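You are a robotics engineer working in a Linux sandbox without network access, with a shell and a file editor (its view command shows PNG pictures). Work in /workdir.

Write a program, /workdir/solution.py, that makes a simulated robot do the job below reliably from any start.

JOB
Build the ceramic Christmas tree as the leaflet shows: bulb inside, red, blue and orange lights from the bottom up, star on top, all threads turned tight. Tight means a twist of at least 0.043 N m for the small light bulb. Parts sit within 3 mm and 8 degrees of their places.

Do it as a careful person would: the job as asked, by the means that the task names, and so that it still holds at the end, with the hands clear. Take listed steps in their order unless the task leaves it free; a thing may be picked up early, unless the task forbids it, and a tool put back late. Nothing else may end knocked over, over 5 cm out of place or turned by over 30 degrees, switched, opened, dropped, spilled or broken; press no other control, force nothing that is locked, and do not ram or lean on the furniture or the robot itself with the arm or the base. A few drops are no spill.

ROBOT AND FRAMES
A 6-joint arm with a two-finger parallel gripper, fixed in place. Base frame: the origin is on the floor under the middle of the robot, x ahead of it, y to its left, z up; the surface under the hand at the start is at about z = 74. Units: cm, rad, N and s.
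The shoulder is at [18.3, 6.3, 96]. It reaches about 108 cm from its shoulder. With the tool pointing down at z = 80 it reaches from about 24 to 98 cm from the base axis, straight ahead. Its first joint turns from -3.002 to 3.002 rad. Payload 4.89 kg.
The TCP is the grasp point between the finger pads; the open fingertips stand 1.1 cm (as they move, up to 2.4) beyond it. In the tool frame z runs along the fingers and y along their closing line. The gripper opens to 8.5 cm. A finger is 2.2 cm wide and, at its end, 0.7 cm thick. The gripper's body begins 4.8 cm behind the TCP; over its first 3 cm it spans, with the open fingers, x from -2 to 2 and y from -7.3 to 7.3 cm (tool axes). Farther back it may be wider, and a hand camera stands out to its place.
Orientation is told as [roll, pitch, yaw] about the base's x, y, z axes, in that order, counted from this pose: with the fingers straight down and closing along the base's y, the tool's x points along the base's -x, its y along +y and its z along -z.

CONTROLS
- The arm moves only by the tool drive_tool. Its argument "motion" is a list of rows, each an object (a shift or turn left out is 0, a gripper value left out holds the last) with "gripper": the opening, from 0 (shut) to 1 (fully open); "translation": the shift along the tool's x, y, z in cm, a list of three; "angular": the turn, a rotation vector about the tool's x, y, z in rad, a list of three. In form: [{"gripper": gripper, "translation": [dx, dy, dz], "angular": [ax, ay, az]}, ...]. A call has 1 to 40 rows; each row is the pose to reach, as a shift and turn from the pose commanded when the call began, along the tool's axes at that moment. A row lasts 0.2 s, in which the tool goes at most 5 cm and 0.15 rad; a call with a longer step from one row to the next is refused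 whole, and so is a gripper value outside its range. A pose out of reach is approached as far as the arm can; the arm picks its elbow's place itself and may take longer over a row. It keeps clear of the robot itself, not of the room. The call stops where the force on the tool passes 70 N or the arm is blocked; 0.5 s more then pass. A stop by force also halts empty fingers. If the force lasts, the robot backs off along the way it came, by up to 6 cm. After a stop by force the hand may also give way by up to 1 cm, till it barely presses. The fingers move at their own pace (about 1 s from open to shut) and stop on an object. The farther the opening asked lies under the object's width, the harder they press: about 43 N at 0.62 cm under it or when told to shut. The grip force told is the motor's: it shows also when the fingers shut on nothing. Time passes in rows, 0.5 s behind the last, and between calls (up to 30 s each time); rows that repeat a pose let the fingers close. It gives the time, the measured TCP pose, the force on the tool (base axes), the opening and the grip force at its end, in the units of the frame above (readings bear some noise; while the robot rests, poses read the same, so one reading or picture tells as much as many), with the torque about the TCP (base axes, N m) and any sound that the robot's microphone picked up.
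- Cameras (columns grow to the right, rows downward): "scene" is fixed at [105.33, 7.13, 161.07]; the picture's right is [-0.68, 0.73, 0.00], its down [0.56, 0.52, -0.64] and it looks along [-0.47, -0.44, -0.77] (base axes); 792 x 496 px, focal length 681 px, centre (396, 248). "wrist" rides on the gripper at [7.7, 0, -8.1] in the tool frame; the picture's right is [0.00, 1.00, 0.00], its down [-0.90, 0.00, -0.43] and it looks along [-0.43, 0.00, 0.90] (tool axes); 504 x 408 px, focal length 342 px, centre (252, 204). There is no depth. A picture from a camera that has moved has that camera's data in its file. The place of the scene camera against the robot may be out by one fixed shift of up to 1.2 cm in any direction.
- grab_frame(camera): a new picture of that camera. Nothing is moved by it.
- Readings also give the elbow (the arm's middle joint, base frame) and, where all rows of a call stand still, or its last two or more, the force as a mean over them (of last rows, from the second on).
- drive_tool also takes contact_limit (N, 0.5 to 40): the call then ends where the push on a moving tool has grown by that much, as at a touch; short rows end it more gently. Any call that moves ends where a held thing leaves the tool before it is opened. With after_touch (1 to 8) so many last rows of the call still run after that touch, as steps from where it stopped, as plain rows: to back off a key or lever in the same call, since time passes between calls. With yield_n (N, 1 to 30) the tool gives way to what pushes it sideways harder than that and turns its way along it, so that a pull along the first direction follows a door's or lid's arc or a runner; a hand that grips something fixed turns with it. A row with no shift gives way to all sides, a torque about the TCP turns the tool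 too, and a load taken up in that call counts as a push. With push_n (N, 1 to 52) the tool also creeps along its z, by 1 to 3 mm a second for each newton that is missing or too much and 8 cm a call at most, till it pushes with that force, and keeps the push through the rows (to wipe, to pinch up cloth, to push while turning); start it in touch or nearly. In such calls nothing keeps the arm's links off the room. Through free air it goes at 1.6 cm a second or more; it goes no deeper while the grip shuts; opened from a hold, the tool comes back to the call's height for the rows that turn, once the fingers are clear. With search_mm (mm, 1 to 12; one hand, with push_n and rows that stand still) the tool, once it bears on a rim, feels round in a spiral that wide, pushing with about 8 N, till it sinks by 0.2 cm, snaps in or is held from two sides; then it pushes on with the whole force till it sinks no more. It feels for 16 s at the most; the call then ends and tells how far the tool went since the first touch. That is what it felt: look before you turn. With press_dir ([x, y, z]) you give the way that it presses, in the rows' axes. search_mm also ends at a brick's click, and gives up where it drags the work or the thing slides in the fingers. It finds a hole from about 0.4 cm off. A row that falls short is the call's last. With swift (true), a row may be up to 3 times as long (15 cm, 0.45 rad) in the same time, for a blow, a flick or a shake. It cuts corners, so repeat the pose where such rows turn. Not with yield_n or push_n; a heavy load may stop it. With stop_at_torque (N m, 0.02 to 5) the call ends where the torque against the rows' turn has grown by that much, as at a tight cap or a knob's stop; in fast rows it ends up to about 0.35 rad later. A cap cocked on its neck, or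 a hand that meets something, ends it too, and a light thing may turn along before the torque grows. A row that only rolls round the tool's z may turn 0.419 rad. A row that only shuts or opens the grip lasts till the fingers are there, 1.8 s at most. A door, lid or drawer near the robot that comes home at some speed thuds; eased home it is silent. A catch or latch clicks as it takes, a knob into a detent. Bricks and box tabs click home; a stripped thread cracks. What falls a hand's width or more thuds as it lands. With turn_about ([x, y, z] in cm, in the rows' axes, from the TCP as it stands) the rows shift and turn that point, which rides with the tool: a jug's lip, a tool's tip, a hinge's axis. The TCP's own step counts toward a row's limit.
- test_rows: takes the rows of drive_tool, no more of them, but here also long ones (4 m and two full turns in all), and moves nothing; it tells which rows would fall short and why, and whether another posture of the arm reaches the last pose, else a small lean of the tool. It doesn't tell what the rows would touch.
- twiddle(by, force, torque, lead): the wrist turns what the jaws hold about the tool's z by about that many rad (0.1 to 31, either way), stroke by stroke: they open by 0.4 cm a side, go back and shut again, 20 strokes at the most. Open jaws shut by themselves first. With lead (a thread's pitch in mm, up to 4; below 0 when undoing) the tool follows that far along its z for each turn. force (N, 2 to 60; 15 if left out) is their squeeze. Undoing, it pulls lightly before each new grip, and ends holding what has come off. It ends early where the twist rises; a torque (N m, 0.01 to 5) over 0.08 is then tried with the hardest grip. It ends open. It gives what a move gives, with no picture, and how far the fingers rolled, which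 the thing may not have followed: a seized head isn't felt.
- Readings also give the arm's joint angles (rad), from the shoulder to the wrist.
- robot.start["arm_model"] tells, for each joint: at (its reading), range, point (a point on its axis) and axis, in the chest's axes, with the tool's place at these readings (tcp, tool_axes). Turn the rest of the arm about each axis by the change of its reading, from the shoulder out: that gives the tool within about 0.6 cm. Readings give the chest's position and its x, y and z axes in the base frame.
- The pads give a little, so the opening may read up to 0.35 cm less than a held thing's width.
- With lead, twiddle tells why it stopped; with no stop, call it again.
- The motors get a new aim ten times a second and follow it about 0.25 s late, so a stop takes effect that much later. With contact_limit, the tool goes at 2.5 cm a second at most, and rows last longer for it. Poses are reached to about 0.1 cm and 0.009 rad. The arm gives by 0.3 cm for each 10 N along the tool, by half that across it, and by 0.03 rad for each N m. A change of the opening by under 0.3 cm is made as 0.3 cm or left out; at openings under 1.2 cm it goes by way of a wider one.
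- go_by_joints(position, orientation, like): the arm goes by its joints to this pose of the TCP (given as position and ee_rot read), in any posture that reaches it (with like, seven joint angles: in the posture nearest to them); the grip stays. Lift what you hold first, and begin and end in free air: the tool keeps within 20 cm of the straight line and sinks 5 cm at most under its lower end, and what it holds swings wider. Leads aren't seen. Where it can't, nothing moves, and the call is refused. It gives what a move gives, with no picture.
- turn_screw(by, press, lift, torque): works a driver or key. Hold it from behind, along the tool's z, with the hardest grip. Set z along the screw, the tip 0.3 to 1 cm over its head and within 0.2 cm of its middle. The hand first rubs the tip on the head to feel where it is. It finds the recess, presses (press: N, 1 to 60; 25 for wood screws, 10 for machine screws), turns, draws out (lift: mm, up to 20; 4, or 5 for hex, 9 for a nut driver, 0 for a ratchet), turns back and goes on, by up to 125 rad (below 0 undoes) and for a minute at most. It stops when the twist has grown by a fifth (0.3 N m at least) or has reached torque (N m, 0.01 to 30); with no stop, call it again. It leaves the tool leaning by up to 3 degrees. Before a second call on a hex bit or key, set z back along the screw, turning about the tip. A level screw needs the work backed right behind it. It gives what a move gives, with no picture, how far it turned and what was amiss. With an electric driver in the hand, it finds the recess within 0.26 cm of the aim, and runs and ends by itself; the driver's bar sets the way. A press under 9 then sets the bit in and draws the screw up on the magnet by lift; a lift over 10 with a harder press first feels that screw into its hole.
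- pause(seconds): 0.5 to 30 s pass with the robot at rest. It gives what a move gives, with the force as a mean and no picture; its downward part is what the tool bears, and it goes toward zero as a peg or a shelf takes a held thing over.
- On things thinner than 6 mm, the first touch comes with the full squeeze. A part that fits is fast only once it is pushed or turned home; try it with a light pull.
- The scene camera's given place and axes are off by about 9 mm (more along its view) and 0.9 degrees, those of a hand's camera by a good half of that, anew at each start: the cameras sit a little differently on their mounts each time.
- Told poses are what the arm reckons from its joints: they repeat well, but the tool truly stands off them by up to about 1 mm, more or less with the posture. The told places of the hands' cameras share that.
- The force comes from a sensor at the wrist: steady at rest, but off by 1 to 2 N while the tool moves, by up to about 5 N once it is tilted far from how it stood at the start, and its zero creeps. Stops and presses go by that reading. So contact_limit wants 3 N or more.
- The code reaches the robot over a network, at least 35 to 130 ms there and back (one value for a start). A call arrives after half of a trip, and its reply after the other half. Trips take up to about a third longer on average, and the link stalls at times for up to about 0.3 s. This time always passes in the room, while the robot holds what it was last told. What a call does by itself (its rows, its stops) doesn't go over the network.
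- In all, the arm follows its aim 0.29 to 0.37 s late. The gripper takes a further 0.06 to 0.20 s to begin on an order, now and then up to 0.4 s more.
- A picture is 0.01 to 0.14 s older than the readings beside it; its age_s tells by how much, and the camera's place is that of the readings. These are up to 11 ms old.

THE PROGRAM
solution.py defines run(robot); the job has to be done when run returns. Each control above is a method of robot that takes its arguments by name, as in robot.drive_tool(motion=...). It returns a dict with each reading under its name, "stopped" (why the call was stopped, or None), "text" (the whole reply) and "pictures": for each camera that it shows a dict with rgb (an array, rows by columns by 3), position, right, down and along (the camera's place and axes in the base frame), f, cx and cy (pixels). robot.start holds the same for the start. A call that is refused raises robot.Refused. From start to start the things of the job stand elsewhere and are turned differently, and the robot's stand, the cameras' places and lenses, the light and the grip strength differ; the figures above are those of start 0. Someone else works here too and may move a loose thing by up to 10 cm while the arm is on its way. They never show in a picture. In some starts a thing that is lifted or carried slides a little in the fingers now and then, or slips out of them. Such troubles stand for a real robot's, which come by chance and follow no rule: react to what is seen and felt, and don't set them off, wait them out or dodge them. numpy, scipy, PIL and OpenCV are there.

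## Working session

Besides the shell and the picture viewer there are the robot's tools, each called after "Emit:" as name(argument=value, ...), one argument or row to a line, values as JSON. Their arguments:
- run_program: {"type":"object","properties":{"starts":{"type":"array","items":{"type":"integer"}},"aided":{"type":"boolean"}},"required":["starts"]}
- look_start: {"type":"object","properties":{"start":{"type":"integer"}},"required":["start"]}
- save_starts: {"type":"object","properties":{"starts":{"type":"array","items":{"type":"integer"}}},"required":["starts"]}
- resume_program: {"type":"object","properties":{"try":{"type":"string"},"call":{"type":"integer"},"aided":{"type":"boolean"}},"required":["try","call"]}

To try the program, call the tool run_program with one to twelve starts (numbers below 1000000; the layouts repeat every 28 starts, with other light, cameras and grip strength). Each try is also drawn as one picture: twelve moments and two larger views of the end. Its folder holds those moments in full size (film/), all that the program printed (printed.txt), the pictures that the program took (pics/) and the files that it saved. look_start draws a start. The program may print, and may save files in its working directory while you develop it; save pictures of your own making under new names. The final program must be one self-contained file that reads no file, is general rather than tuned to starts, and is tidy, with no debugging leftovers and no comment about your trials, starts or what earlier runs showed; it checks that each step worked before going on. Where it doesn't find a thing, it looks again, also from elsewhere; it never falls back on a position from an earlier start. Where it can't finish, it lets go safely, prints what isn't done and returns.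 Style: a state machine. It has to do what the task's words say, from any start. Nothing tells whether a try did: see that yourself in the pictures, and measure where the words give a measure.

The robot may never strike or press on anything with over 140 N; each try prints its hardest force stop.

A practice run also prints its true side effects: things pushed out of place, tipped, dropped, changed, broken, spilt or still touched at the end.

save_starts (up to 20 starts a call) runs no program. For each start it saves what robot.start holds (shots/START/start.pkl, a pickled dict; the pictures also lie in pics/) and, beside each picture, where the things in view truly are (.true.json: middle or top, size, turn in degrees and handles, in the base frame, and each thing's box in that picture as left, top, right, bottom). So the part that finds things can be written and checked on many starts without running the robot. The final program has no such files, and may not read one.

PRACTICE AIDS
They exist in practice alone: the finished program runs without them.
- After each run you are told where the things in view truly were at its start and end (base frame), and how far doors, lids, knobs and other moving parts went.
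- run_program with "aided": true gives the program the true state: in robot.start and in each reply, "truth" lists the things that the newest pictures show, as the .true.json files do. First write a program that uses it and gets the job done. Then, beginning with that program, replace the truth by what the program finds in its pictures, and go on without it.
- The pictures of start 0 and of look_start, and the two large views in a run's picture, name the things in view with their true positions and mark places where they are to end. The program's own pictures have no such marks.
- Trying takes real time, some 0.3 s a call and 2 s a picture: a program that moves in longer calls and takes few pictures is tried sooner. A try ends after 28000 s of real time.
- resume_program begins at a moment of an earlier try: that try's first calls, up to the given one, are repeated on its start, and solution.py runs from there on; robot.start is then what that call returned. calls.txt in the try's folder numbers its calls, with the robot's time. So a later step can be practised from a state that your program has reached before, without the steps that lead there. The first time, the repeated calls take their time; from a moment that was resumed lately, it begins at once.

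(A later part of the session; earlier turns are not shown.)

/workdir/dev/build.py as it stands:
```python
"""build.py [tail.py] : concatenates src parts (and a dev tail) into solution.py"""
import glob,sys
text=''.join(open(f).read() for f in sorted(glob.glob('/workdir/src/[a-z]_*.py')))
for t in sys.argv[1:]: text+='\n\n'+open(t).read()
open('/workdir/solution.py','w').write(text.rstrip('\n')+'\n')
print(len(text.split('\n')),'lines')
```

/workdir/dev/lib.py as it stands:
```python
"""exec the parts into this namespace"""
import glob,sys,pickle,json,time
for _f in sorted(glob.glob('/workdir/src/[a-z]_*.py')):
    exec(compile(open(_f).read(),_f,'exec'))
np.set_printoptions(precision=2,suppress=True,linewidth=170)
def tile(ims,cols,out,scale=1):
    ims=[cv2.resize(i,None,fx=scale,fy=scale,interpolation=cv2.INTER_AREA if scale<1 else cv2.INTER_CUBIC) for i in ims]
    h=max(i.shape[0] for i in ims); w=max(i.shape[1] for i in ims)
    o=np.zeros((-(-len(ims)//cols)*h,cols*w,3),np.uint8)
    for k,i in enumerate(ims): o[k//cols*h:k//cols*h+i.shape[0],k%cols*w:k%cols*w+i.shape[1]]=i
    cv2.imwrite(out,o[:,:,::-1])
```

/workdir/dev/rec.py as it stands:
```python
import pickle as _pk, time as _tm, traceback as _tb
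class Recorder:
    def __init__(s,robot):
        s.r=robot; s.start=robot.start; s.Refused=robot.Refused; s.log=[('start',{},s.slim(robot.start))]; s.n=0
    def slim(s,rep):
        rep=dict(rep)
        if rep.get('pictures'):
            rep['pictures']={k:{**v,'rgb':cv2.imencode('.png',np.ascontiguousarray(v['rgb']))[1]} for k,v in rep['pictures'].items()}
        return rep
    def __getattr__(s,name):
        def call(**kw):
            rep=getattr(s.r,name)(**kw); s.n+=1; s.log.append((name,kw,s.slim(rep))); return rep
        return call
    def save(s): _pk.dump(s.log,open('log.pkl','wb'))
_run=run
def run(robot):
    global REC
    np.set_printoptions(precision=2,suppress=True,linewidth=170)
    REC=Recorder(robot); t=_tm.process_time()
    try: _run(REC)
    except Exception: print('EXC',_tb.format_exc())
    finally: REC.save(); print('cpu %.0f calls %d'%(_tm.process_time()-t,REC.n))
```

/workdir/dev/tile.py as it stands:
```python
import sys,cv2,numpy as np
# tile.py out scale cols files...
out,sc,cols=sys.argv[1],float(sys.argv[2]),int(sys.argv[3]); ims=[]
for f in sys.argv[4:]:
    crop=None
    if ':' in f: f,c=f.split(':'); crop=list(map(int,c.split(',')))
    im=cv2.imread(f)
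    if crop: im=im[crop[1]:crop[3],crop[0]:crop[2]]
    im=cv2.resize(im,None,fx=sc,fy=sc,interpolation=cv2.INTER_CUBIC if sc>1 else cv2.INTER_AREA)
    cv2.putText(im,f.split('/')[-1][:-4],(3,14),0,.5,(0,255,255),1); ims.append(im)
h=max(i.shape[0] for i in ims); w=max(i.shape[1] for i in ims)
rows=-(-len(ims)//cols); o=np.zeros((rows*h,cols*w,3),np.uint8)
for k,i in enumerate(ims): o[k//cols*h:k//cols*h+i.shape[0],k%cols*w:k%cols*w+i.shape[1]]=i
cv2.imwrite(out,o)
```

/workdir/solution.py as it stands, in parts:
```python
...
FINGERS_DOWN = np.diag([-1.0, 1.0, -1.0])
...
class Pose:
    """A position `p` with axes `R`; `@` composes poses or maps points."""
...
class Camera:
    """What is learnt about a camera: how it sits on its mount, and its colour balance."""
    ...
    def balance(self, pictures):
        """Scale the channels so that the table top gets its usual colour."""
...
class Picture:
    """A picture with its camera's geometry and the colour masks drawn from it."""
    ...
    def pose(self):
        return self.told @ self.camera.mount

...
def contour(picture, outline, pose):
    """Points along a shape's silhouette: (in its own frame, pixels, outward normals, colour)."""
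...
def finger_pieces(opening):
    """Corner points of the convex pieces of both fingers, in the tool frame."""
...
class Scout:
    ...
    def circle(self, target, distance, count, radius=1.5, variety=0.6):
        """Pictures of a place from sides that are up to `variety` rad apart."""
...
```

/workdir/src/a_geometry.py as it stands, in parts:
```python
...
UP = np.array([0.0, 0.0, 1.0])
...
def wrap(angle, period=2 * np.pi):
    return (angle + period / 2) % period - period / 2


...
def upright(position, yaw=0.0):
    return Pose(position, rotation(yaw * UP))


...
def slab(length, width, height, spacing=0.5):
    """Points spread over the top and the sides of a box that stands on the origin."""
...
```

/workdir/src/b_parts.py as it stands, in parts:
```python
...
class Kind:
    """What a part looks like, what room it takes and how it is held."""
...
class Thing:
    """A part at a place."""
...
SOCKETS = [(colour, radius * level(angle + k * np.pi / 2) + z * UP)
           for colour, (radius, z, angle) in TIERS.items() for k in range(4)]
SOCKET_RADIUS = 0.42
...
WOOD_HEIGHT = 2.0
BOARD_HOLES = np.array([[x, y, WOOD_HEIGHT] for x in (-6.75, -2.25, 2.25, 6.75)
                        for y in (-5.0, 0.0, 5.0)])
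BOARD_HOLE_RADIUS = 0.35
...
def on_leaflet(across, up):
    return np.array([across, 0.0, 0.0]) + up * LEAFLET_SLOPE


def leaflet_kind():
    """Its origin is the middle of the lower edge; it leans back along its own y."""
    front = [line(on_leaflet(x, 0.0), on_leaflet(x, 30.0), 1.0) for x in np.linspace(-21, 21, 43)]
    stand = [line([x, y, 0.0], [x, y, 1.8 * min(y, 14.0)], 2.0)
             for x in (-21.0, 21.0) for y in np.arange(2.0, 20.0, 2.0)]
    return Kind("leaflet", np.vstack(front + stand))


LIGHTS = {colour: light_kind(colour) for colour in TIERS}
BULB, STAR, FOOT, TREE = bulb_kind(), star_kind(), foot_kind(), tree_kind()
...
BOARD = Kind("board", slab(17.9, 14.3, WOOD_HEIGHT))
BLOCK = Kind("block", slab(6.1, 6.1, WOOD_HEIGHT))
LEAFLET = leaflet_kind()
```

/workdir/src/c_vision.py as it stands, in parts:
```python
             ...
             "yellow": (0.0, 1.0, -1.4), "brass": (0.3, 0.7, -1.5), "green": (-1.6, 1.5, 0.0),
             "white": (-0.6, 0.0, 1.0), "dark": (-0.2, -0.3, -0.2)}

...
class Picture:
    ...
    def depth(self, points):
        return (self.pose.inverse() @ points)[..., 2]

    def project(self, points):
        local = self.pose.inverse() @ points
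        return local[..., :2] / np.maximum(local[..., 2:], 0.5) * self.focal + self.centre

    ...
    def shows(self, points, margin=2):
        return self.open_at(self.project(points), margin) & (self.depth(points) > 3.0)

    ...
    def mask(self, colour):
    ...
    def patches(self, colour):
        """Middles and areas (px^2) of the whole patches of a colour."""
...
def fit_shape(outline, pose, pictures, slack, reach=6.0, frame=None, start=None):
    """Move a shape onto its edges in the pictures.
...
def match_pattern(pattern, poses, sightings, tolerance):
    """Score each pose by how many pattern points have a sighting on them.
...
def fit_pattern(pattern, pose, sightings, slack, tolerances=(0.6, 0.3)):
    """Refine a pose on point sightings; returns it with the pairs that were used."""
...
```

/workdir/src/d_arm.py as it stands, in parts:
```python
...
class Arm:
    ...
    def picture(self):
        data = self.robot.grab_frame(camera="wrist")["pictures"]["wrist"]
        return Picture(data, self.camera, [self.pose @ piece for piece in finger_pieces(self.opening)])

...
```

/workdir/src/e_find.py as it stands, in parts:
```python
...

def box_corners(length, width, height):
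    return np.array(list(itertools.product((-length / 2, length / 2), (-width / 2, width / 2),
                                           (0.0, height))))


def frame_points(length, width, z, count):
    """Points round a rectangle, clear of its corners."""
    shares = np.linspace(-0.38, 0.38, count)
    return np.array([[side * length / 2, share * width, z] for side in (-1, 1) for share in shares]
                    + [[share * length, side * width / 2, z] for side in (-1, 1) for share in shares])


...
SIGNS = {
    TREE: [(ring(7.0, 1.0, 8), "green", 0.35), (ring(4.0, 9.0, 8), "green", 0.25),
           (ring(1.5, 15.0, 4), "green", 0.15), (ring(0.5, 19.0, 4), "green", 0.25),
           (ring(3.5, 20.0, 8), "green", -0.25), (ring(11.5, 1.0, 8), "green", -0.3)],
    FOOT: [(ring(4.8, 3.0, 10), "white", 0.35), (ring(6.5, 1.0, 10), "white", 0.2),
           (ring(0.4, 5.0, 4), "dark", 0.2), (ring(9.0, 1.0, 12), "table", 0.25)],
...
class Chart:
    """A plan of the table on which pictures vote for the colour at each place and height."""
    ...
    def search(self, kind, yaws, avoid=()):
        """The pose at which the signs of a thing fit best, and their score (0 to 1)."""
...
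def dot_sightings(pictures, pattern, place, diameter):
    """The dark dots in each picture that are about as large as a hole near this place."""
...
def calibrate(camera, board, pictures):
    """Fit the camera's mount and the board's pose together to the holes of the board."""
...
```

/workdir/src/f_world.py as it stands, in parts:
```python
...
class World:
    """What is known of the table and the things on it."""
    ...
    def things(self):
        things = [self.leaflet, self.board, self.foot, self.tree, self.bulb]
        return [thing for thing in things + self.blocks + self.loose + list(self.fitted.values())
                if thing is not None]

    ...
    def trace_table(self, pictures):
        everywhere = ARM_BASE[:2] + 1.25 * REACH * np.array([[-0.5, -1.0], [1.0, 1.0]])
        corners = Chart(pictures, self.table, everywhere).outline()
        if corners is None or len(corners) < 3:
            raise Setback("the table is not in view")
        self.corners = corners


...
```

Emit:
run_program(
  starts=[2,4,10,17,18,21,23,25],
  aided=true,
)

```text
start 2: the program ran to its end; ended at 95 s after 48 calls; force stops 0; side effects: none; picture: runs/011_start2/film.png
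truly, at the start (base frame, cm): ceramic tree foot middle [67.4, -51.9, 76.8], turned 24.0 degrees; ceramic tree middle [94.4, -48.7, 83.9], turned 167.0 degrees; red peg light middle [55.8, -36.0, 75.9], turned -8.0 degrees; red peg light middle [63.6, -34.9, 75.9], turned 44.0 degrees; red peg light middle [47.0, -51.0, 76.7], turned -146.0 degrees; red peg light middle [36.3, -29.9, 75.9], turned -142.0 degrees; blue peg light middle [29.4, -57.0, 75.9], turned -166.0 degrees; blue peg light middle [56.8, -65.1, 75.9], turned -16.0 degrees; blue peg light middle [80.6, -47.5, 75.9], turned 61.0 degrees; blue peg light middle [28.1, -45.9, 75.9], turned 169.0 degrees; orange peg light middle [44.9, -60.5, 75.9], turned 113.0 degrees; orange peg light middle [25.3, -40.0, 75.9], turned -27.0 degrees; orange peg light middle [30.0, -27.3, 75.9], turned 107.0 degrees; orange peg light middle [61.9, -27.2, 75.9], turned -148.0 degrees; tree star middle [51.2, -60.1, 78.1], turned -176.0 degrees; small light bulb middle [47.4, -29.4, 75.1], turned 145.0 degrees
truly, at the end (base frame, cm): ceramic tree foot middle [67.4, -51.9, 76.8], turned 24.0 degrees; ceramic tree middle [94.4, -48.7, 83.9], turned 167.0 degrees; red peg light middle [55.8, -36.0, 75.9], turned -8.0 degrees; red peg light middle [63.6, -34.9, 75.9], turned 44.0 degrees; red peg light middle [36.3, -29.9, 75.9], turned -142.0 degrees; blue peg light middle [80.6, -47.5, 75.9], turned 61.0 degrees; orange peg light middle [25.3, -40.0, 75.9], turned -27.0 degrees; orange peg light middle [30.0, -27.3, 75.9], turned 107.0 degrees; orange peg light middle [61.9, -27.2, 75.9], turned -148.0 degrees; small light bulb middle [47.4, -29.4, 75.1], turned 145.0 degrees
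sweep 10
tree [ 93.75 -48.5   74.  ] 0.0 0.63
leaflet [ 69.25 -69.5   74.  ] 3.12 0.61
foot [ 66.75 -52.    74.  ] 0.0 0.8
board [ 41.25 -43.5   74.  ] 0.0 0.88
block [ 36.25 -58.    74.  ] 0.0 0.82
block [ 50.75 -60.    74.  ] 1.43 0.77
cal True [ 41.48 -43.44  73.91] 0.004179669922615142 [ 0.59  0.06 -0.13] [-0.01  0.24  0.12]
cpu 8 calls 48

start 4: the program ran to its end; ended at 85 s after 45 calls; force stops 0; side effects: none; picture: runs/011_start4/film.png
truly, at the start (base frame, cm): ceramic tree foot middle [67.8, -63.8, 76.8], turned 87.0 degrees; ceramic tree middle [94.1, -59.1, 83.9], turned 29.0 degrees; red peg light middle [45.7, -39.4, 75.9], turned 71.0 degrees; red peg light middle [48.9, -73.1, 75.9], turned -25.0 degrees; red peg light middle [53.9, -38.9, 75.9], turned -9.0 degrees; red peg light middle [51.9, -64.8, 75.9], turned -162.0 degrees; blue peg light middle [28.4, -78.4, 75.9], turned 12.0 degrees; blue peg light middle [35.3, -87.4, 75.9], turned 70.0 degrees; blue peg light middle [45.4, -70.5, 75.9], turned 138.0 degrees; blue peg light middle [56.5, -72.8, 75.9], turned 86.0 degrees; orange peg light middle [61.2, -50.9, 75.9], turned 68.0 degrees; orange peg light middle [69.7, -46.2, 75.9], turned -1.0 degrees; orange peg light middle [57.5, -37.2, 75.9], turned 77.0 degrees; orange peg light middle [30.7, -62.8, 75.9], turned 10.0 degrees; tree star middle [39.9, -67.8, 78.1], turned 180.0 degrees; small light bulb middle [52.5, -49.5, 75.1], turned -100.0 degrees
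truly, at the end (base frame, cm): ceramic tree foot middle [67.8, -63.8, 76.8], turned 87.0 degrees; ceramic tree middle [94.1, -59.1, 83.9], turned 29.0 degrees; red peg light middle [45.7, -39.4, 75.9], turned 71.0 degrees; red peg light middle [48.9, -73.1, 75.9], turned -25.0 degrees; red peg light middle [51.9, -64.8, 75.9], turned -162.0 degrees; blue peg light middle [28.4, -78.4, 75.9], turned 12.0 degrees; blue peg light middle [35.3, -87.4, 75.9], turned 70.0 degrees; blue peg light middle [45.4, -70.5, 75.9], turned 138.0 degrees; blue peg light middle [56.5, -72.8, 75.9], turned 86.0 degrees; orange peg light middle [61.2, -50.9, 75.9], turned 68.0 degrees; orange peg light middle [69.7, -46.2, 75.9], turned -1.0 degrees; orange peg light middle [57.5, -37.2, 75.9], turned 77.0 degrees; orange peg light middle [30.7, -62.8, 75.9], turned 10.0 degrees; tree star middle [39.9, -67.8, 78.1], turned 180.0 degrees; small light bulb middle [52.5, -49.5, 75.1], turned -100.0 degrees
sweep 9
tree [ 87.25 -53.    74.  ] 0.0 0.49
leaflet [ 58.25 -78.    74.  ] -3.0 0.63
foot [ 67.25 -64.    74.  ] 0.0 0.85
board [ 36.25 -53.5   74.  ] 3.12 0.89
block [ 31.25 -67.5   74.  ] 0.0 0.83
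block [ 39.75 -67.5   74.  ] 1.43 0.78
cal True [ 36.41 -53.52  74.01] 3.1412429737414893 [ 0.24 -0.02 -0.32] [0.09 0.43 0.07]
cpu 8 calls 45

start 10: the program ran to its end; ended at 98 s after 50 calls; force stops 0; side effects: none; picture: runs/011_start10/film.png
truly, at the start (base frame, cm): ceramic tree foot middle [64.4, -59.1, 76.8], turned -86.0 degrees; ceramic tree middle [88.1, -56.3, 83.9], turned -3.0 degrees; red peg light middle [20.4, -38.3, 75.9], turned -147.0 degrees; red peg light middle [19.1, -57.3, 75.9], turned -27.0 degrees; red peg light middle [25.4, -78.6, 75.9], turned 34.0 degrees; red peg light middle [53.2, -52.6, 75.9], turned 122.0 degrees; blue peg light middle [42.1, -54.3, 76.7], turned 127.0 degrees; blue peg light middle [41.5, -90.4, 75.9], turned -140.0 degrees; blue peg light middle [15.2, -51.5, 75.9], turned -134.0 degrees; blue peg light middle [49.5, -53.8, 75.9], turned 17.0 degrees; orange peg light middle [17.2, -63.1, 75.9], turned -100.0 degrees; orange peg light middle [59.4, -45.4, 75.9], turned 93.0 degrees; orange peg light middle [20.9, -62.1, 75.9], turned -39.0 degrees; orange peg light middle [51.9, -45.8, 75.9], turned -96.0 degrees; tree star middle [38.9, -68.6, 78.1], turned -155.0 degrees; small light bulb middle [29.3, -84.4, 75.1], turned 80.0 degrees
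truly, at the end (base frame, cm): ceramic tree foot middle [64.4, -59.1, 76.8], turned -86.0 degrees; ceramic tree middle [88.1, -56.3, 83.9], turned -3.0 degrees; red peg light middle [25.4, -78.6, 75.9], turned 34.0 degrees; red peg light middle [53.2, -52.6, 75.9], turned 122.0 degrees; blue peg light middle [42.1, -54.3, 76.7], turned 127.0 degrees; blue peg light middle [41.5, -90.4, 75.9], turned -140.0 degrees; blue peg light middle [49.5, -53.8, 75.9], turned 17.0 degrees; tree star middle [38.9, -68.6, 78.1], turned -155.0 degrees; small light bulb middle [29.3, -84.4, 75.1], turned 80.0 degrees
sweep 12
tree [ 88.75 -56.    74.  ] 0.0 0.71
leaflet [ 70.25 -81.    74.  ] -2.96 0.55
foot [ 64.75 -59.    74.  ] 0.0 0.83
board [ 33.25 -52.    74.  ] 0.0 0.88
block [ 26.75 -68.    74.  ] 0.13 0.85
block [ 39.25 -68.5   74.  ] 0.52 0.79
cal True [ 32.64 -51.92  74.  ] 0.026554478704852863 [-0.19 -0.17  0.62] [ 0.34 -0.55 -0.44]
cpu 11 calls 50

start 17: the program ran to its end; ended at 75 s after 40 calls; force stops 0; side effects: none; picture: runs/011_start17/film.png
truly, at the start (base frame, cm): ceramic tree foot middle [80.5, -58.3, 76.8], turned 86.0 degrees; ceramic tree middle [103.4, -42.7, 83.9], turned -44.0 degrees; red peg light middle [61.7, -37.1, 75.9], turned 177.0 degrees; red peg light middle [65.4, -49.8, 75.9], turned 72.0 degrees; red peg light middle [74.7, -42.9, 75.9], turned -41.0 degrees; red peg light middle [75.8, -38.2, 75.9], turned -14.0 degrees; blue peg light middle [35.7, -51.3, 75.9], turned -61.0 degrees; blue peg light middle [33.4, -40.0, 75.9], turned 169.0 degrees; blue peg light middle [71.4, -46.7, 75.9], turned 166.0 degrees; blue peg light middle [61.5, -32.8, 75.9], turned -54.0 degrees; orange peg light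 middle [28.1, -30.7, 75.9], turned -112.0 degrees; orange peg light middle [68.5, -53.3, 75.9], turned 5.0 degrees; orange peg light middle [52.2, -68.4, 75.9], turned 67.0 degrees; orange peg light middle [71.4, -36.0, 75.9], turned 151.0 degrees; tree star middle [59.1, -59.0, 78.1], turned -162.0 degrees; small light bulb middle [38.4, -29.1, 75.1], turned 55.0 degrees
truly, at the end (base frame, cm): ceramic tree foot middle [80.5, -58.3, 76.8], turned 86.0 degrees; ceramic tree middle [103.4, -42.7, 83.9], turned -44.0 degrees; red peg light middle [61.7, -37.1, 75.9], turned 177.0 degrees; red peg light middle [65.4, -49.8, 75.9], turned 72.0 degrees; red peg light middle [74.7, -42.9, 75.9], turned -41.0 degrees; red peg light middle [75.8, -38.2, 75.9], turned -14.0 degrees; blue peg light middle [35.7, -51.3, 75.9], turned -61.0 degrees; blue peg light middle [33.4, -40.0, 75.9], turned 169.0 degrees; blue peg light middle [71.4, -46.7, 75.9], turned 166.0 degrees; blue peg light middle [61.5, -32.8, 75.9], turned -54.0 degrees; orange peg light middle [28.1, -30.7, 75.9], turned -112.0 degrees; orange peg light middle [68.5, -53.3, 75.9], turned 5.0 degrees; orange peg light middle [52.2, -68.4, 75.9], turned 67.0 degrees; orange peg light middle [71.4, -36.0, 75.9], turned 151.0 degrees; tree star middle [59.1, -59.0, 78.1], turned -162.0 degrees; small light bulb middle [38.4, -29.1, 75.1], turned 55.0 degrees
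sweep 10
tree [103.25 -43.5   74.  ] 0.0 0.54
leaflet [ 75.75 -69.5   74.  ] -3.12 0.56
foot [ 80.25 -59.    74.  ] 0.0 0.84
board [ 46.75 -44.    74.  ] 0.0 0.91
block [ 41.25 -58.5   74.  ] 0.0 0.86
block [ 58.75 -59.5   74.  ] 0.13 0.82
cal True [ 46.52 -43.52  74.08] 0.0014807418018421808 [ 0.27 -0.07 -0.08] [ 0.21  0.31 -0.26]
EXC Traceback (most recent call last):
  File "solution.py", line 1272, in run
    try: _run(REC)
         ~~~~^^^^^
  File "solution.py", line 1250, in run
    sc.circle(world.tree.pose.p+11*UP,30,3,radius=10)
    ~~~~~~~~~^^^^^^^^^^^^^^^^^^^^^^^^^^^^^^^^^^^^^^^^
  File "solution.py", line 1206, in circle
    raise Setback("no place to look from")
<run_path>.Setback: no place to look from

cpu 10 calls 40

start 18: the program ran to its end; ended at 85 s after 45 calls; force stops 0; side effects: none; picture: runs/011_start18/film.png
truly, at the start (base frame, cm): ceramic tree foot middle [70.5, -51.7, 76.8], turned 177.0 degrees; ceramic tree middle [92.6, -53.9, 83.9], turned 88.0 degrees; red peg light middle [38.0, -68.6, 75.9], turned 71.0 degrees; red peg light middle [61.6, -38.3, 75.9], turned -25.0 degrees; red peg light middle [50.3, -69.3, 75.9], turned 109.0 degrees; red peg light middle [69.1, -61.8, 75.9], turned -155.0 degrees; blue peg light middle [39.9, -76.9, 75.9], turned 156.0 degrees; blue peg light middle [60.9, -34.5, 75.9], turned 102.0 degrees; blue peg light middle [71.3, -71.4, 75.9], turned 56.0 degrees; blue peg light middle [55.8, -35.6, 75.9], turned -96.0 degrees; orange peg light middle [41.7, -70.6, 75.9], turned 154.0 degrees; orange peg light middle [60.4, -65.6, 75.9], turned 172.0 degrees; orange peg light middle [58.7, -43.9, 75.9], turned 55.0 degrees; orange peg light middle [50.3, -32.4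, 75.9], turned 111.0 degrees; tree star middle [45.0, -63.1, 78.1], turned 171.0 degrees; small light bulb middle [26.7, -48.9, 75.1], turned -83.0 degrees
truly, at the end (base frame, cm): ceramic tree foot middle [70.5, -51.7, 76.8], turned 177.0 degrees; ceramic tree middle [92.6, -53.9, 83.9], turned 88.0 degrees; red peg light middle [38.0, -68.6, 75.9], turned 71.0 degrees; red peg light middle [61.6, -38.3, 75.9], turned -25.0 degrees; red peg light middle [50.3, -69.3, 75.9], turned 109.0 degrees; red peg light middle [69.1, -61.8, 75.9], turned -155.0 degrees; blue peg light middle [39.9, -76.9, 75.9], turned 156.0 degrees; blue peg light middle [60.9, -34.5, 75.9], turned 102.0 degrees; blue peg light middle [71.3, -71.4, 75.9], turned 56.0 degrees; blue peg light middle [55.8, -35.6, 75.9], turned -96.0 degrees; orange peg light middle [41.7, -70.6, 75.9], turned 154.0 degrees; orange peg light middle [60.4, -65.6, 75.9], turned 172.0 degrees; orange peg light middle [58.7, -43.9, 75.9], turned 55.0 degrees; orange peg light middle [50.3, -32.4, 75.9], turned 111.0 degrees; tree star middle [45.0, -63.1, 78.1], turned 171.0 degrees; small light bulb middle [26.7, -48.9, 75.1], turned -83.0 degrees
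sweep 9
tree [ 92.25 -53.5   74.  ] 0.0 0.68
leaflet [ 79.75 -75.5   74.  ] -3.0 0.56
foot [ 70.75 -51.5   74.  ] 0.0 0.82
board [ 41.75 -48.5   74.  ] 0.0 0.91
block [ 36.75 -63.    74.  ] 0.0 0.87
block [ 45.25 -63.    74.  ] 1.43 0.82
cal True [ 41.55 -48.48  74.03] 0.000189125647591079 [-0.32  0.26 -0.32] [0.3  0.18 0.25]
cpu 8 calls 45

start 21: the program ran to its end; ended at 89 s after 45 calls; force stops 0; side effects: none; picture: runs/011_start21/film.png
truly, at the start (base frame, cm): ceramic tree foot middle [60.8, -53.6, 76.8], turned -82.0 degrees; ceramic tree middle [90.5, -48.9, 83.9], turned -175.0 degrees; red peg light middle [40.4, -28.7, 75.9], turned -6.0 degrees; red peg light middle [37.8, -32.1, 75.9], turned 46.0 degrees; red peg light middle [54.9, -34.2, 75.9], turned 63.0 degrees; red peg light middle [33.5, -27.4, 75.9], turned -56.0 degrees; blue peg light middle [71.4, -29.9, 75.9], turned -6.0 degrees; blue peg light middle [62.6, -42.3, 75.9], turned -34.0 degrees; blue peg light middle [48.6, -76.3, 75.9], turned 115.0 degrees; blue peg light middle [72.3, -40.6, 75.9], turned -8.0 degrees; orange peg light middle [22.8, -47.0, 75.9], turned -102.0 degrees; orange peg light middle [54.6, -41.6, 75.9], turned -175.0 degrees; orange peg light middle [75.8, -51.1, 75.9], turned 116.0 degrees; orange peg light middle [61.2, -36.3, 75.9], turned 21.0 degrees; tree star middle [46.2, -56.8, 78.1], turned -175.0 degrees; small light bulb middle [48.8, -30.7, 75.1], turned 148.0 degrees
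truly, at the end (base frame, cm): ceramic tree foot middle [60.8, -53.6, 76.8], turned -82.0 degrees; ceramic tree middle [90.5, -48.9, 83.9], turned -175.0 degrees; red peg light middle [40.4, -28.7, 75.9], turned -6.0 degrees; red peg light middle [54.9, -34.2, 75.9], turned 63.0 degrees; red peg light middle [33.5, -27.4, 75.9], turned -56.0 degrees; blue peg light middle [71.4, -29.9, 75.9], turned -6.0 degrees; blue peg light middle [62.6, -42.3, 75.9], turned -34.0 degrees; blue peg light middle [48.6, -76.3, 75.9], turned 115.0 degrees; blue peg light middle [72.3, -40.6, 75.9], turned -8.0 degrees; orange peg light middle [22.8, -47.0, 75.9], turned -102.0 degrees; orange peg light middle [54.6, -41.6, 75.9], turned -175.0 degrees; orange peg light middle [75.8, -51.1, 75.9], turned 116.0 degrees; orange peg light middle [61.2, -36.3, 75.9], turned 21.0 degrees; tree star middle [46.2, -56.8, 78.1], turned -175.0 degrees; small light bulb middle [48.8, -30.7, 75.1], turned 148.0 degrees; tree leaflet middle [79.7, -75.8, 87.3], turned 172.0 degrees
sweep 9
tree [ 90.25 -49.    74.  ] 0.0 0.71
leaflet [ 79.75 -66.    74.  ] 3.08 0.52
foot [ 60.25 -53.5   74.  ] 0.0 0.85
board [ 41.25 -43.5   74.  ] 0.0 0.89
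block [ 36.25 -58.    74.  ] 0.0 0.85
block [ 46.25 -57.    74.  ] 0.13 0.8
cal True [ 41.56 -43.4   73.9 ] 0.0001863760033950215 [ 0.02  0.31 -0.1 ] [0.12 0.57 0.23]
cpu 9 calls 45

start 23: the program ran to its end; ended at 78 s after 44 calls; force stops 0; side effects: none; picture: runs/011_start23/film.png
truly, at the start (base frame, cm): ceramic tree foot middle [71.4, -52.9, 76.8], turned 165.0 degrees; ceramic tree middle [95.1, -50.9, 83.9], turned -159.0 degrees; red peg light middle [29.7, -51.6, 75.9], turned -77.0 degrees; red peg light middle [47.6, -79.1, 75.9], turned 33.0 degrees; red peg light middle [61.1, -37.4, 75.9], turned -133.0 degrees; red peg light middle [35.4, -31.8, 75.9], turned -13.0 degrees; blue peg light middle [75.9, -41.5, 75.9], turned 118.0 degrees; blue peg light middle [34.2, -52.4, 75.9], turned 177.0 degrees; blue peg light middle [56.3, -76.7, 75.9], turned 39.0 degrees; blue peg light middle [64.0, -68.2, 75.9], turned -127.0 degrees; orange peg light middle [31.8, -39.4, 75.9], turned 170.0 degrees; orange peg light middle [82.2, -68.3, 75.9], turned -179.0 degrees; orange peg light middle [69.9, -36.9, 75.9], turned 116.0 degrees; orange peg light middle [49.8, -58.0, 75.9], turned 92.0 degrees; tree star middle [51.0, -64.7, 78.1], turned -174.0 degrees; small light bulb middle [70.2, -69.5, 75.1], turned 13.0 degrees
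truly, at the end (base frame, cm): ceramic tree foot middle [71.4, -52.9, 76.8], turned 165.0 degrees; ceramic tree middle [95.1, -50.9, 83.9], turned -159.0 degrees; red peg light middle [29.7, -51.6, 75.9], turned -77.0 degrees; red peg light middle [61.1, -37.4, 75.9], turned -133.0 degrees; red peg light middle [35.4, -31.8, 75.9], turned -13.0 degrees; blue peg light middle [75.9, -41.5, 75.9], turned 118.0 degrees; blue peg light middle [34.2, -52.4, 75.9], turned 177.0 degrees; blue peg light middle [64.0, -68.2, 75.9], turned -127.0 degrees; orange peg light middle [31.8, -39.4, 75.9], turned 170.0 degrees; orange peg light middle [82.2, -68.3, 75.9], turned -179.0 degrees; orange peg light middle [69.9, -36.9, 75.9], turned 116.0 degrees; orange peg light middle [49.8, -58.0, 75.9], turned 92.0 degrees; tree star middle [51.0, -64.7, 78.1], turned -174.0 degrees; small light bulb middle [70.2, -69.5, 75.1], turned 13.0 degrees; tree leaflet middle [80.6, -84.1, 87.3], turned -179.0 degrees
sweep 9
tree [ 94.25 -50.5   74.  ] 0.0 0.6
leaflet [ 79.75 -74.5   74.  ] -3.12 0.56
foot [ 71.75 -53.    74.  ] 0.0 0.84
board [ 46.75 -48.5   74.  ] 3.12 0.91
block [ 41.75 -63.    74.  ] 0.0 0.86
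block [ 51.25 -64.5   74.  ] 0.13 0.79
cal True [ 46.45 -48.54  74.03] -3.1402240376714627 [-0.28 -0.08 -0.23] [ 0.58  0.23 -0.59]
cpu 8 calls 44

start 25: the program ran to its end; ended at 97 s after 52 calls; force stops 0; side effects: none; picture: runs/011_start25/film.png
truly, at the start (base frame, cm): ceramic tree foot middle [58.7, -14.4, 76.8], turned 3.0 degrees; ceramic tree middle [57.8, 13.7, 83.9], turned 112.0 degrees; red peg light middle [57.8, -25.3, 75.9], turned -76.0 degrees; red peg light middle [61.0, -29.2, 75.9], turned 4.0 degrees; red peg light middle [54.9, -32.0, 75.9], turned 179.0 degrees; red peg light middle [47.3, -15.3, 75.9], turned 158.0 degrees; blue peg light middle [38.1, -49.4, 75.9], turned 6.0 degrees; blue peg light middle [39.7, -18.8, 75.9], turned -113.0 degrees; blue peg light middle [69.6, -28.6, 75.9], turned 136.0 degrees; blue peg light middle [75.3, -19.0, 75.9], turned -81.0 degrees; orange peg light middle [75.5, -29.4, 75.9], turned 24.0 degrees; orange peg light middle [36.9, -35.9, 75.9], turned -135.0 degrees; orange peg light middle [52.2, -56.4, 75.9], turned -86.0 degrees; orange peg light middle [68.9, -32.9, 75.9], turned 175.0 degrees; tree star middle [67.0, -39.8, 78.1], turned -95.0 degrees; small light bulb middle [77.0, -47.8, 75.1], turned 65.0 degrees
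truly, at the end (base frame, cm): ceramic tree foot middle [58.7, -14.4, 76.8], turned 3.0 degrees; ceramic tree middle [57.8, 13.7, 83.9], turned 112.0 degrees; red peg light middle [57.8, -25.3, 75.9], turned -76.0 degrees; red peg light middle [61.0, -29.2, 75.9], turned 4.0 degrees; red peg light middle [54.9, -32.0, 75.9], turned 179.0 degrees; red peg light middle [47.3, -15.3, 75.9], turned 158.0 degrees; blue peg light middle [38.1, -49.4, 75.9], turned 6.0 degrees; blue peg light middle [39.7, -18.8, 75.9], turned -113.0 degrees; blue peg light middle [69.6, -28.6, 75.9], turned 136.0 degrees; blue peg light middle [75.3, -19.0, 75.9], turned -81.0 degrees; orange peg light middle [75.5, -29.4, 75.9], turned 24.0 degrees; orange peg light middle [36.9, -35.9, 75.9], turned -135.0 degrees; orange peg light middle [52.2, -56.4, 75.9], turned -86.0 degrees; orange peg light middle [68.9, -32.9, 75.9], turned 175.0 degrees; tree star middle [67.0, -39.8, 78.1], turned -95.0 degrees; small light bulb middle [77.0, -47.8, 75.1], turned 65.0 degrees
sweep 12
tree [57.75 13.5  74.  ] 0.0 0.67
leaflet [ 81.25 -16.    74.  ] -1.48 0.58
foot [ 58.75 -14.5   74.  ] 0.0 0.8
board [ 53.25 -43.5   74.  ] 1.56 0.89
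block [ 68.25 -48.5   74.  ] 0.13 0.86
block [ 67.25 -40.    74.  ] 1.43 0.83
cal True [ 53.55 -43.47  74.  ] 1.5733511949732313 [-0.26 -0.17  1.06] [0.08 0.66 0.2 ]
cpu 12 calls 52
```

```bash
cd /workdir
cat >> dev/lib.py <<'E'
def unslim(rep):
    rep=dict(rep)
    if rep.get('pictures'): rep['pictures']={k:{**v,'rgb':cv2.imdecode(v['rgb'],1)} for k,v in rep['pictures'].items()}
    return rep
def load(run):
    """returns camera, scene pictures, wrist pictures (with .truth .hand .call), truth of start"""
    log=pickle.load(open(f'/workdir/runs/{run}/log.pkl','rb')); cam,sc=Camera(),Camera(); S,W=[],[]; T={}
    for n,(name,kw,rep) in enumerate(log):
        if 'position' in rep: pose=Pose(rep['position'],Rotation.from_euler('xyz',rep['ee_rot']).as_matrix()@FINGERS_DOWN); op=float(np.clip(rep['opening'],0,8.5))
        for t in rep.get('truth',[]): T[(t['name'],tuple(np.round(t['centre'])))]=t
        if name=='grab_frame':
            rep=unslim(rep)
            if 'scene' in rep['pictures']: S.append(Picture(rep['pictures']['scene'],sc))
            else:
                P=Picture(rep['pictures']['wrist'],cam,[pose@p for p in finger_pieces(op)]); P.hand=pose; P.call=n; P.truth=rep.get('truth'); W.append(P)
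    sc.balance(S[:1]); cam.balance(W[:8])
    return cam,S,W,list(T.values())
def draw(P,things,im=None,col=(255,0,255)):
    im=P.rgb.copy() if im is None else im
    for th in things:
        if th.kind.outline:
            for _,px,_,_ in contour(P,th.kind.outline,th.pose):
                for u in px: cv2.circle(im,tuple(np.round(u).astype(int)),0,col,1)
    return im
E
python dev/tile.py tmp/a.png 0.62 6 runs/011_start4/pics/*wrist.png
```

```text
(no output)
```

View /workdir/tmp/a.png

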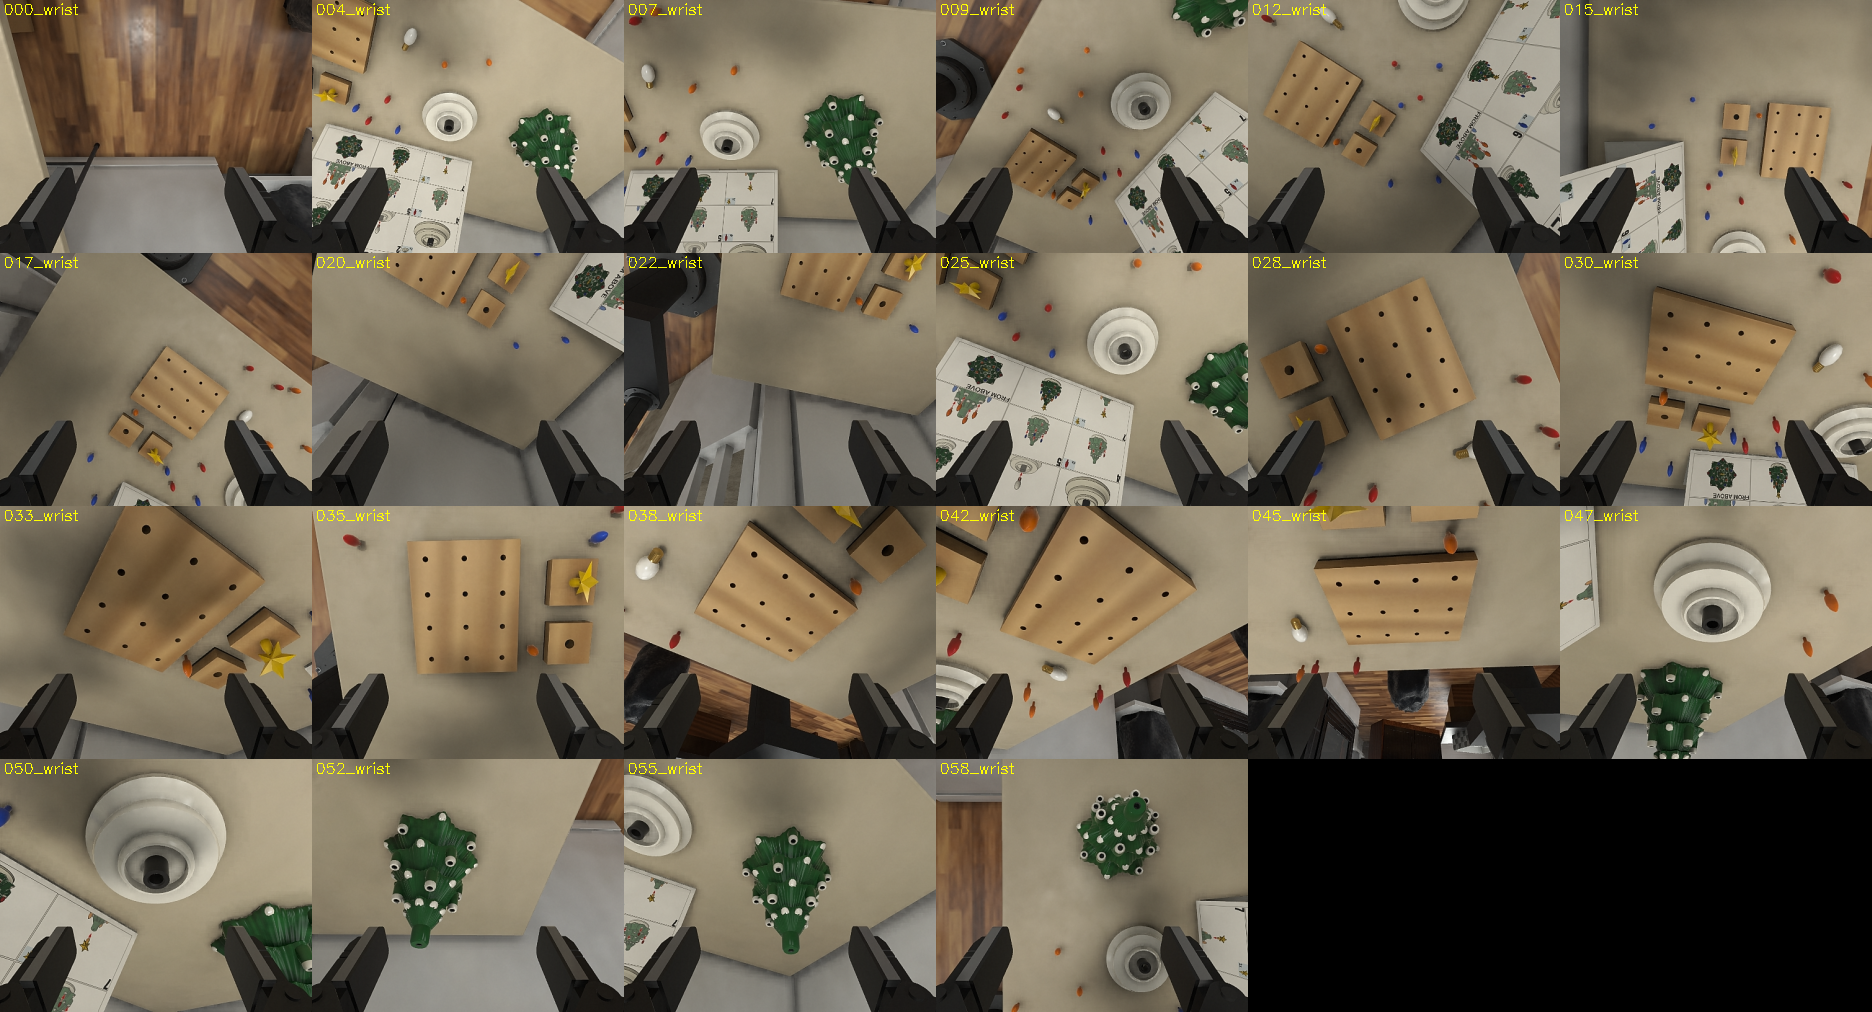

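```bash
cd /workdir && python - <<'E'
p='src/b_parts.py'; s=open(p).read()
s=s.replace('''    return Kind("leaflet", np.vstack(front + stand))''','''    corners = np.array([on_leaflet(x, up) for x in (-21.0, 21.0) for up in (0.0, 29.7)])
    return Kind("leaflet", np.vstack(front + stand), [(corners, "white")])''')
s=s.replace('''BLOCK = Kind("block", slab(6.1, 6.1, WOOD_HEIGHT))''','''BLOCK = Kind("block", slab(6.0, 6.0, WOOD_HEIGHT), [(slab(6.0, 6.0, WOOD_HEIGHT, 6.0), "wood")])''')
open(p,'w').write(s)
p='src/c_vision.py'; s=open(p).read()
s=s.replace('''"white": (-0.6, 0.0, 1.0), "dark": (-0.2, -0.3, -0.2)}''','''"white": (-0.6, 0.0, 1.0), "dark": (-0.2, -0.3, -0.2), "wood": (0.75, 0.0, -1.1)}''')
open(p,'w').write(s)
p='src/e_find.py'; s=open(p).read()
i=s.index('def box_corners'); j=s.index('def frame_points'); s=s[:i]+s[j:]
s=s.rstrip('\n')+'''


ON_TABLE = np.array([1.0, 1.0, 0.02, 1e-3, 1e-3, 0.1])      # slack of a thing that stands flat


def measure_flat(thing, pictures, slack=ON_TABLE, reach=7.0):
    """Fit the outline of a thing that stands on the table; returns the pose and its fit."""
    corners = thing.pose @ np.vstack([piece for piece, _ in thing.kind.outline])
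    pictures = [picture for picture in pictures
                if picture.depth(corners).min() > 5.0 and picture.shows(corners).any()]
    return fit_shape(thing.kind.outline, thing.pose, pictures, slack, reach)


def measure_board(pose, pictures):
    """The board's pose from its holes, and how many sightings of them there were."""
    sightings = dot_sightings(pictures, BOARD_HOLES, pose.p, 2 * BOARD_HOLE_RADIUS)
    pose, pairs = fit_pattern(BOARD_HOLES, pose, sightings, ON_TABLE, (1.5, 0.5, 0.3))
    return pose, sum(len(indices) for _, indices, _ in pairs)


def tree_sightings(pictures, place):
    """The pattern of the tree's sockets and lights, and where the pictures show such things."""
    sockets = np.array([socket for _, socket in SOCKETS])
    sightings = dot_sightings(pictures, sockets, place + 8.0 * UP, 2 * SOCKET_RADIUS)
    for colour, kind in LIGHTS.items():
        indices = [len(sockets) + k for k, socket in enumerate(SOCKETS) if socket[0] == colour]
        sightings += [(picture, picture.patches(colour)[0], indices) for picture in pictures]
    return np.vstack([sockets, sockets + (kind.spot - kind.stem) * UP]), sightings


def measure_tree(rough, heights, pictures, within=4.5):
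    """The upright tree's pose near a place, and how many sockets were seen to agree with it."""
    pattern, sightings = tree_sightings(pictures, rough)
    offsets = np.arange(-within, within + 0.1, 0.5)
    guesses = [upright((rough[0] + x, rough[1] + y, z), yaw) for x in offsets for y in offsets
               for z in heights for yaw in np.arange(0.0, np.pi / 2, 0.07)]
    guess = guesses[np.argmax(match_pattern(pattern, guesses, sightings, 0.7))]
    pose, pairs = fit_pattern(pattern, guess, sightings, np.array([1, 1, 0.3, 0.015, 0.015, 0.2]))
    return pose, sum(len(indices) for _, indices, _ in pairs)


'''
open(p,'w').write(s)
E
cat > dev/t3.py <<'E'
from lib import *
import glob,os
def one(T,n): 
    l=[t for t in T if t['name']==n]; return l[0] if l else None
for run in sys.argv[1:]:
    cam,S,W,T=load(run); n=int(open(f'/workdir/runs/{run}/printed.txt').read().split('sweep ')[1].split()[0])
    w=World(np.zeros(3)); w.trace_table(S+W[:n]); t=time.time()
    ch=Chart(S+W[:n],74,w.corners); out=[]
    tr,s=ch.search(TREE,[0.]); print(run,'tree rough',(tr.p-one(T,'ceramic tree')['centre'])[:2],round(s,2),end=' ')
    lf,s=ch.search(LEAFLET,np.arange(0,6.28,.04)); ch=Chart(W[:n],74,w.corners)
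    ft,_=ch.search(FOOT,[0.]); b,_=ch.search(BOARD,np.arange(0,np.pi,.06))
    b,ok=calibrate(cam,b,W[n:n+7]); table=b.p[2]
    lf2,sh=measure_flat(Thing(LEAFLET,lf),W,ON_TABLE*[1.5,1.5,1,1,1,1],10.); t0=one(T,'tree leaflet')
    if t0: print('| leaf',(lf@[0,9.7,0]-t0['centre'])[:2],'%.3f'%wrap(lf.yaw-np.radians(t0['yaw'])),'->',(lf2@[0,9.7,0]-t0['centre'])[:2],'%.3f %.2f'%(wrap(lf2.yaw-np.radians(t0['yaw'])),sh),end=' ')
    f2,sh=measure_flat(Thing(FOOT,upright((*ft.p[:2],table))),W[n+7:n+9]); print('| foot',(f2.p-one(T,'ceramic tree foot')['centre'])[:2],'%.2f'%sh,end=' ')
    P=W[n+9:] or W[:n]
    t2,c=measure_tree(tr.p,[table],P); t0=one(T,'ceramic tree'); print('| tree',t2@[0,0,9.95]-t0['centre'],'%.3f %.3f'%(wrap(t2.yaw-np.radians(t0['yaw']),np.pi/2),t2.tilt),c,'t %.1f'%(time.time()-t))
E
cd dev; python t3.py 010_start0 010_start8 011_start{2,4,10,17,18,21,23,25}
```

```text
010_start0 tree rough [0.55 0.3 ] 0.52 | foot [-0.05  0.05] 0.87 | tree [-0.06  0.15 -0.09] 0.001 0.004 27 t 3.8
010_start8 tree rough [-0.85  0.6 ] 0.68 | leaf [-0.85  0.12] 0.043 -> [-0.21 -0.38] -0.000 0.79 | foot [-0.11 -0.12] 0.86 | tree [-0.16 -0.09  0.07] 0.004 0.003 23 t 3.4
011_start2 tree rough [-0.15  1.2 ] 0.54 | foot [-0.03  0.02] 0.87 | tree [-0.02  0.08 -0.02] 0.004 0.001 29 t 3.6
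011_start4 tree rough [-6.35  6.1 ] 0.49 | foot [-0.15 -0.02] 0.89 | tree [-7.49  4.2   0.05] -0.492 0.003 6 t 3.5
011_start10 tree rough [0.65 0.3 ] 0.71 | foot [-0.07  0.04] 0.75 | tree [-0.11 -0.    0.01] 0.008 0.004 23 t 4.2
011_start17 tree rough [-0.65 -0.3 ] 0.69 | foot [ 0.01 -0.  ] 0.93 | tree [0.06 0.03 0.13] 0.001 0.002 14 t 4.6
011_start18 tree rough [-1.35  0.4 ] 0.58 | foot [ 0.03 -0.02] 0.75 | tree [-0.    0.07  0.13] 0.004 0.001 23 t 2.7
011_start21 tree rough [-0.75 -0.1 ] 0.65 | foot [0.03 0.08] 0.80 | tree [ 0.03  0.09 -0.08] 0.008 0.002 29 t 3.1
011_start23 tree rough [ 0.15 -0.1 ] 0.64 | foot [-0.08 -0.07] 0.87 | tree [-0.11 -0.11  0.09] 0.002 0.004 23 t 2.4
011_start25 tree rough [-0.05 -0.2 ] 0.63 | foot [ 0.02 -0.  ] 0.78 | tree [ 0.01 -0.01  0.04] -0.001 0.001 28 t 2.6
```

```bash
cd /workdir/dev && cat > t4.py <<'E'
from lib import *
cam,S,W,T=load('011_start4'); n=9
w=World(np.zeros(3)); w.trace_table(S+W[:n]); print(w.corners)
ch=Chart(S+W[:n],74,w.corners)
ims=[]
for P in S+W[:2]+W[8:9]:
    im=P.rgb.copy(); im[P.mask('green')]=[0,255,0]
    for c,col in (([94.1,-59.1,74],(255,0,0)),([87.7,-53,74],(0,0,255))):
        for pts,_,wt in SIGNS[TREE]:
            for u in P.project(pts+c): cv2.circle(im,tuple(np.round(u).astype(int)),2,col,-1 if wt>0 else 1)
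    ims.append(im)
tile(ims,2,'/workdir/tmp/a.png')
E
python t4.py
```

```text
[[ 127.75  -29.5 ]
 [   0.25  -33.5 ]
 [   0.25 -101.5 ]
 [ 115.25 -103.  ]
 [ 126.25  -91.5 ]]
```

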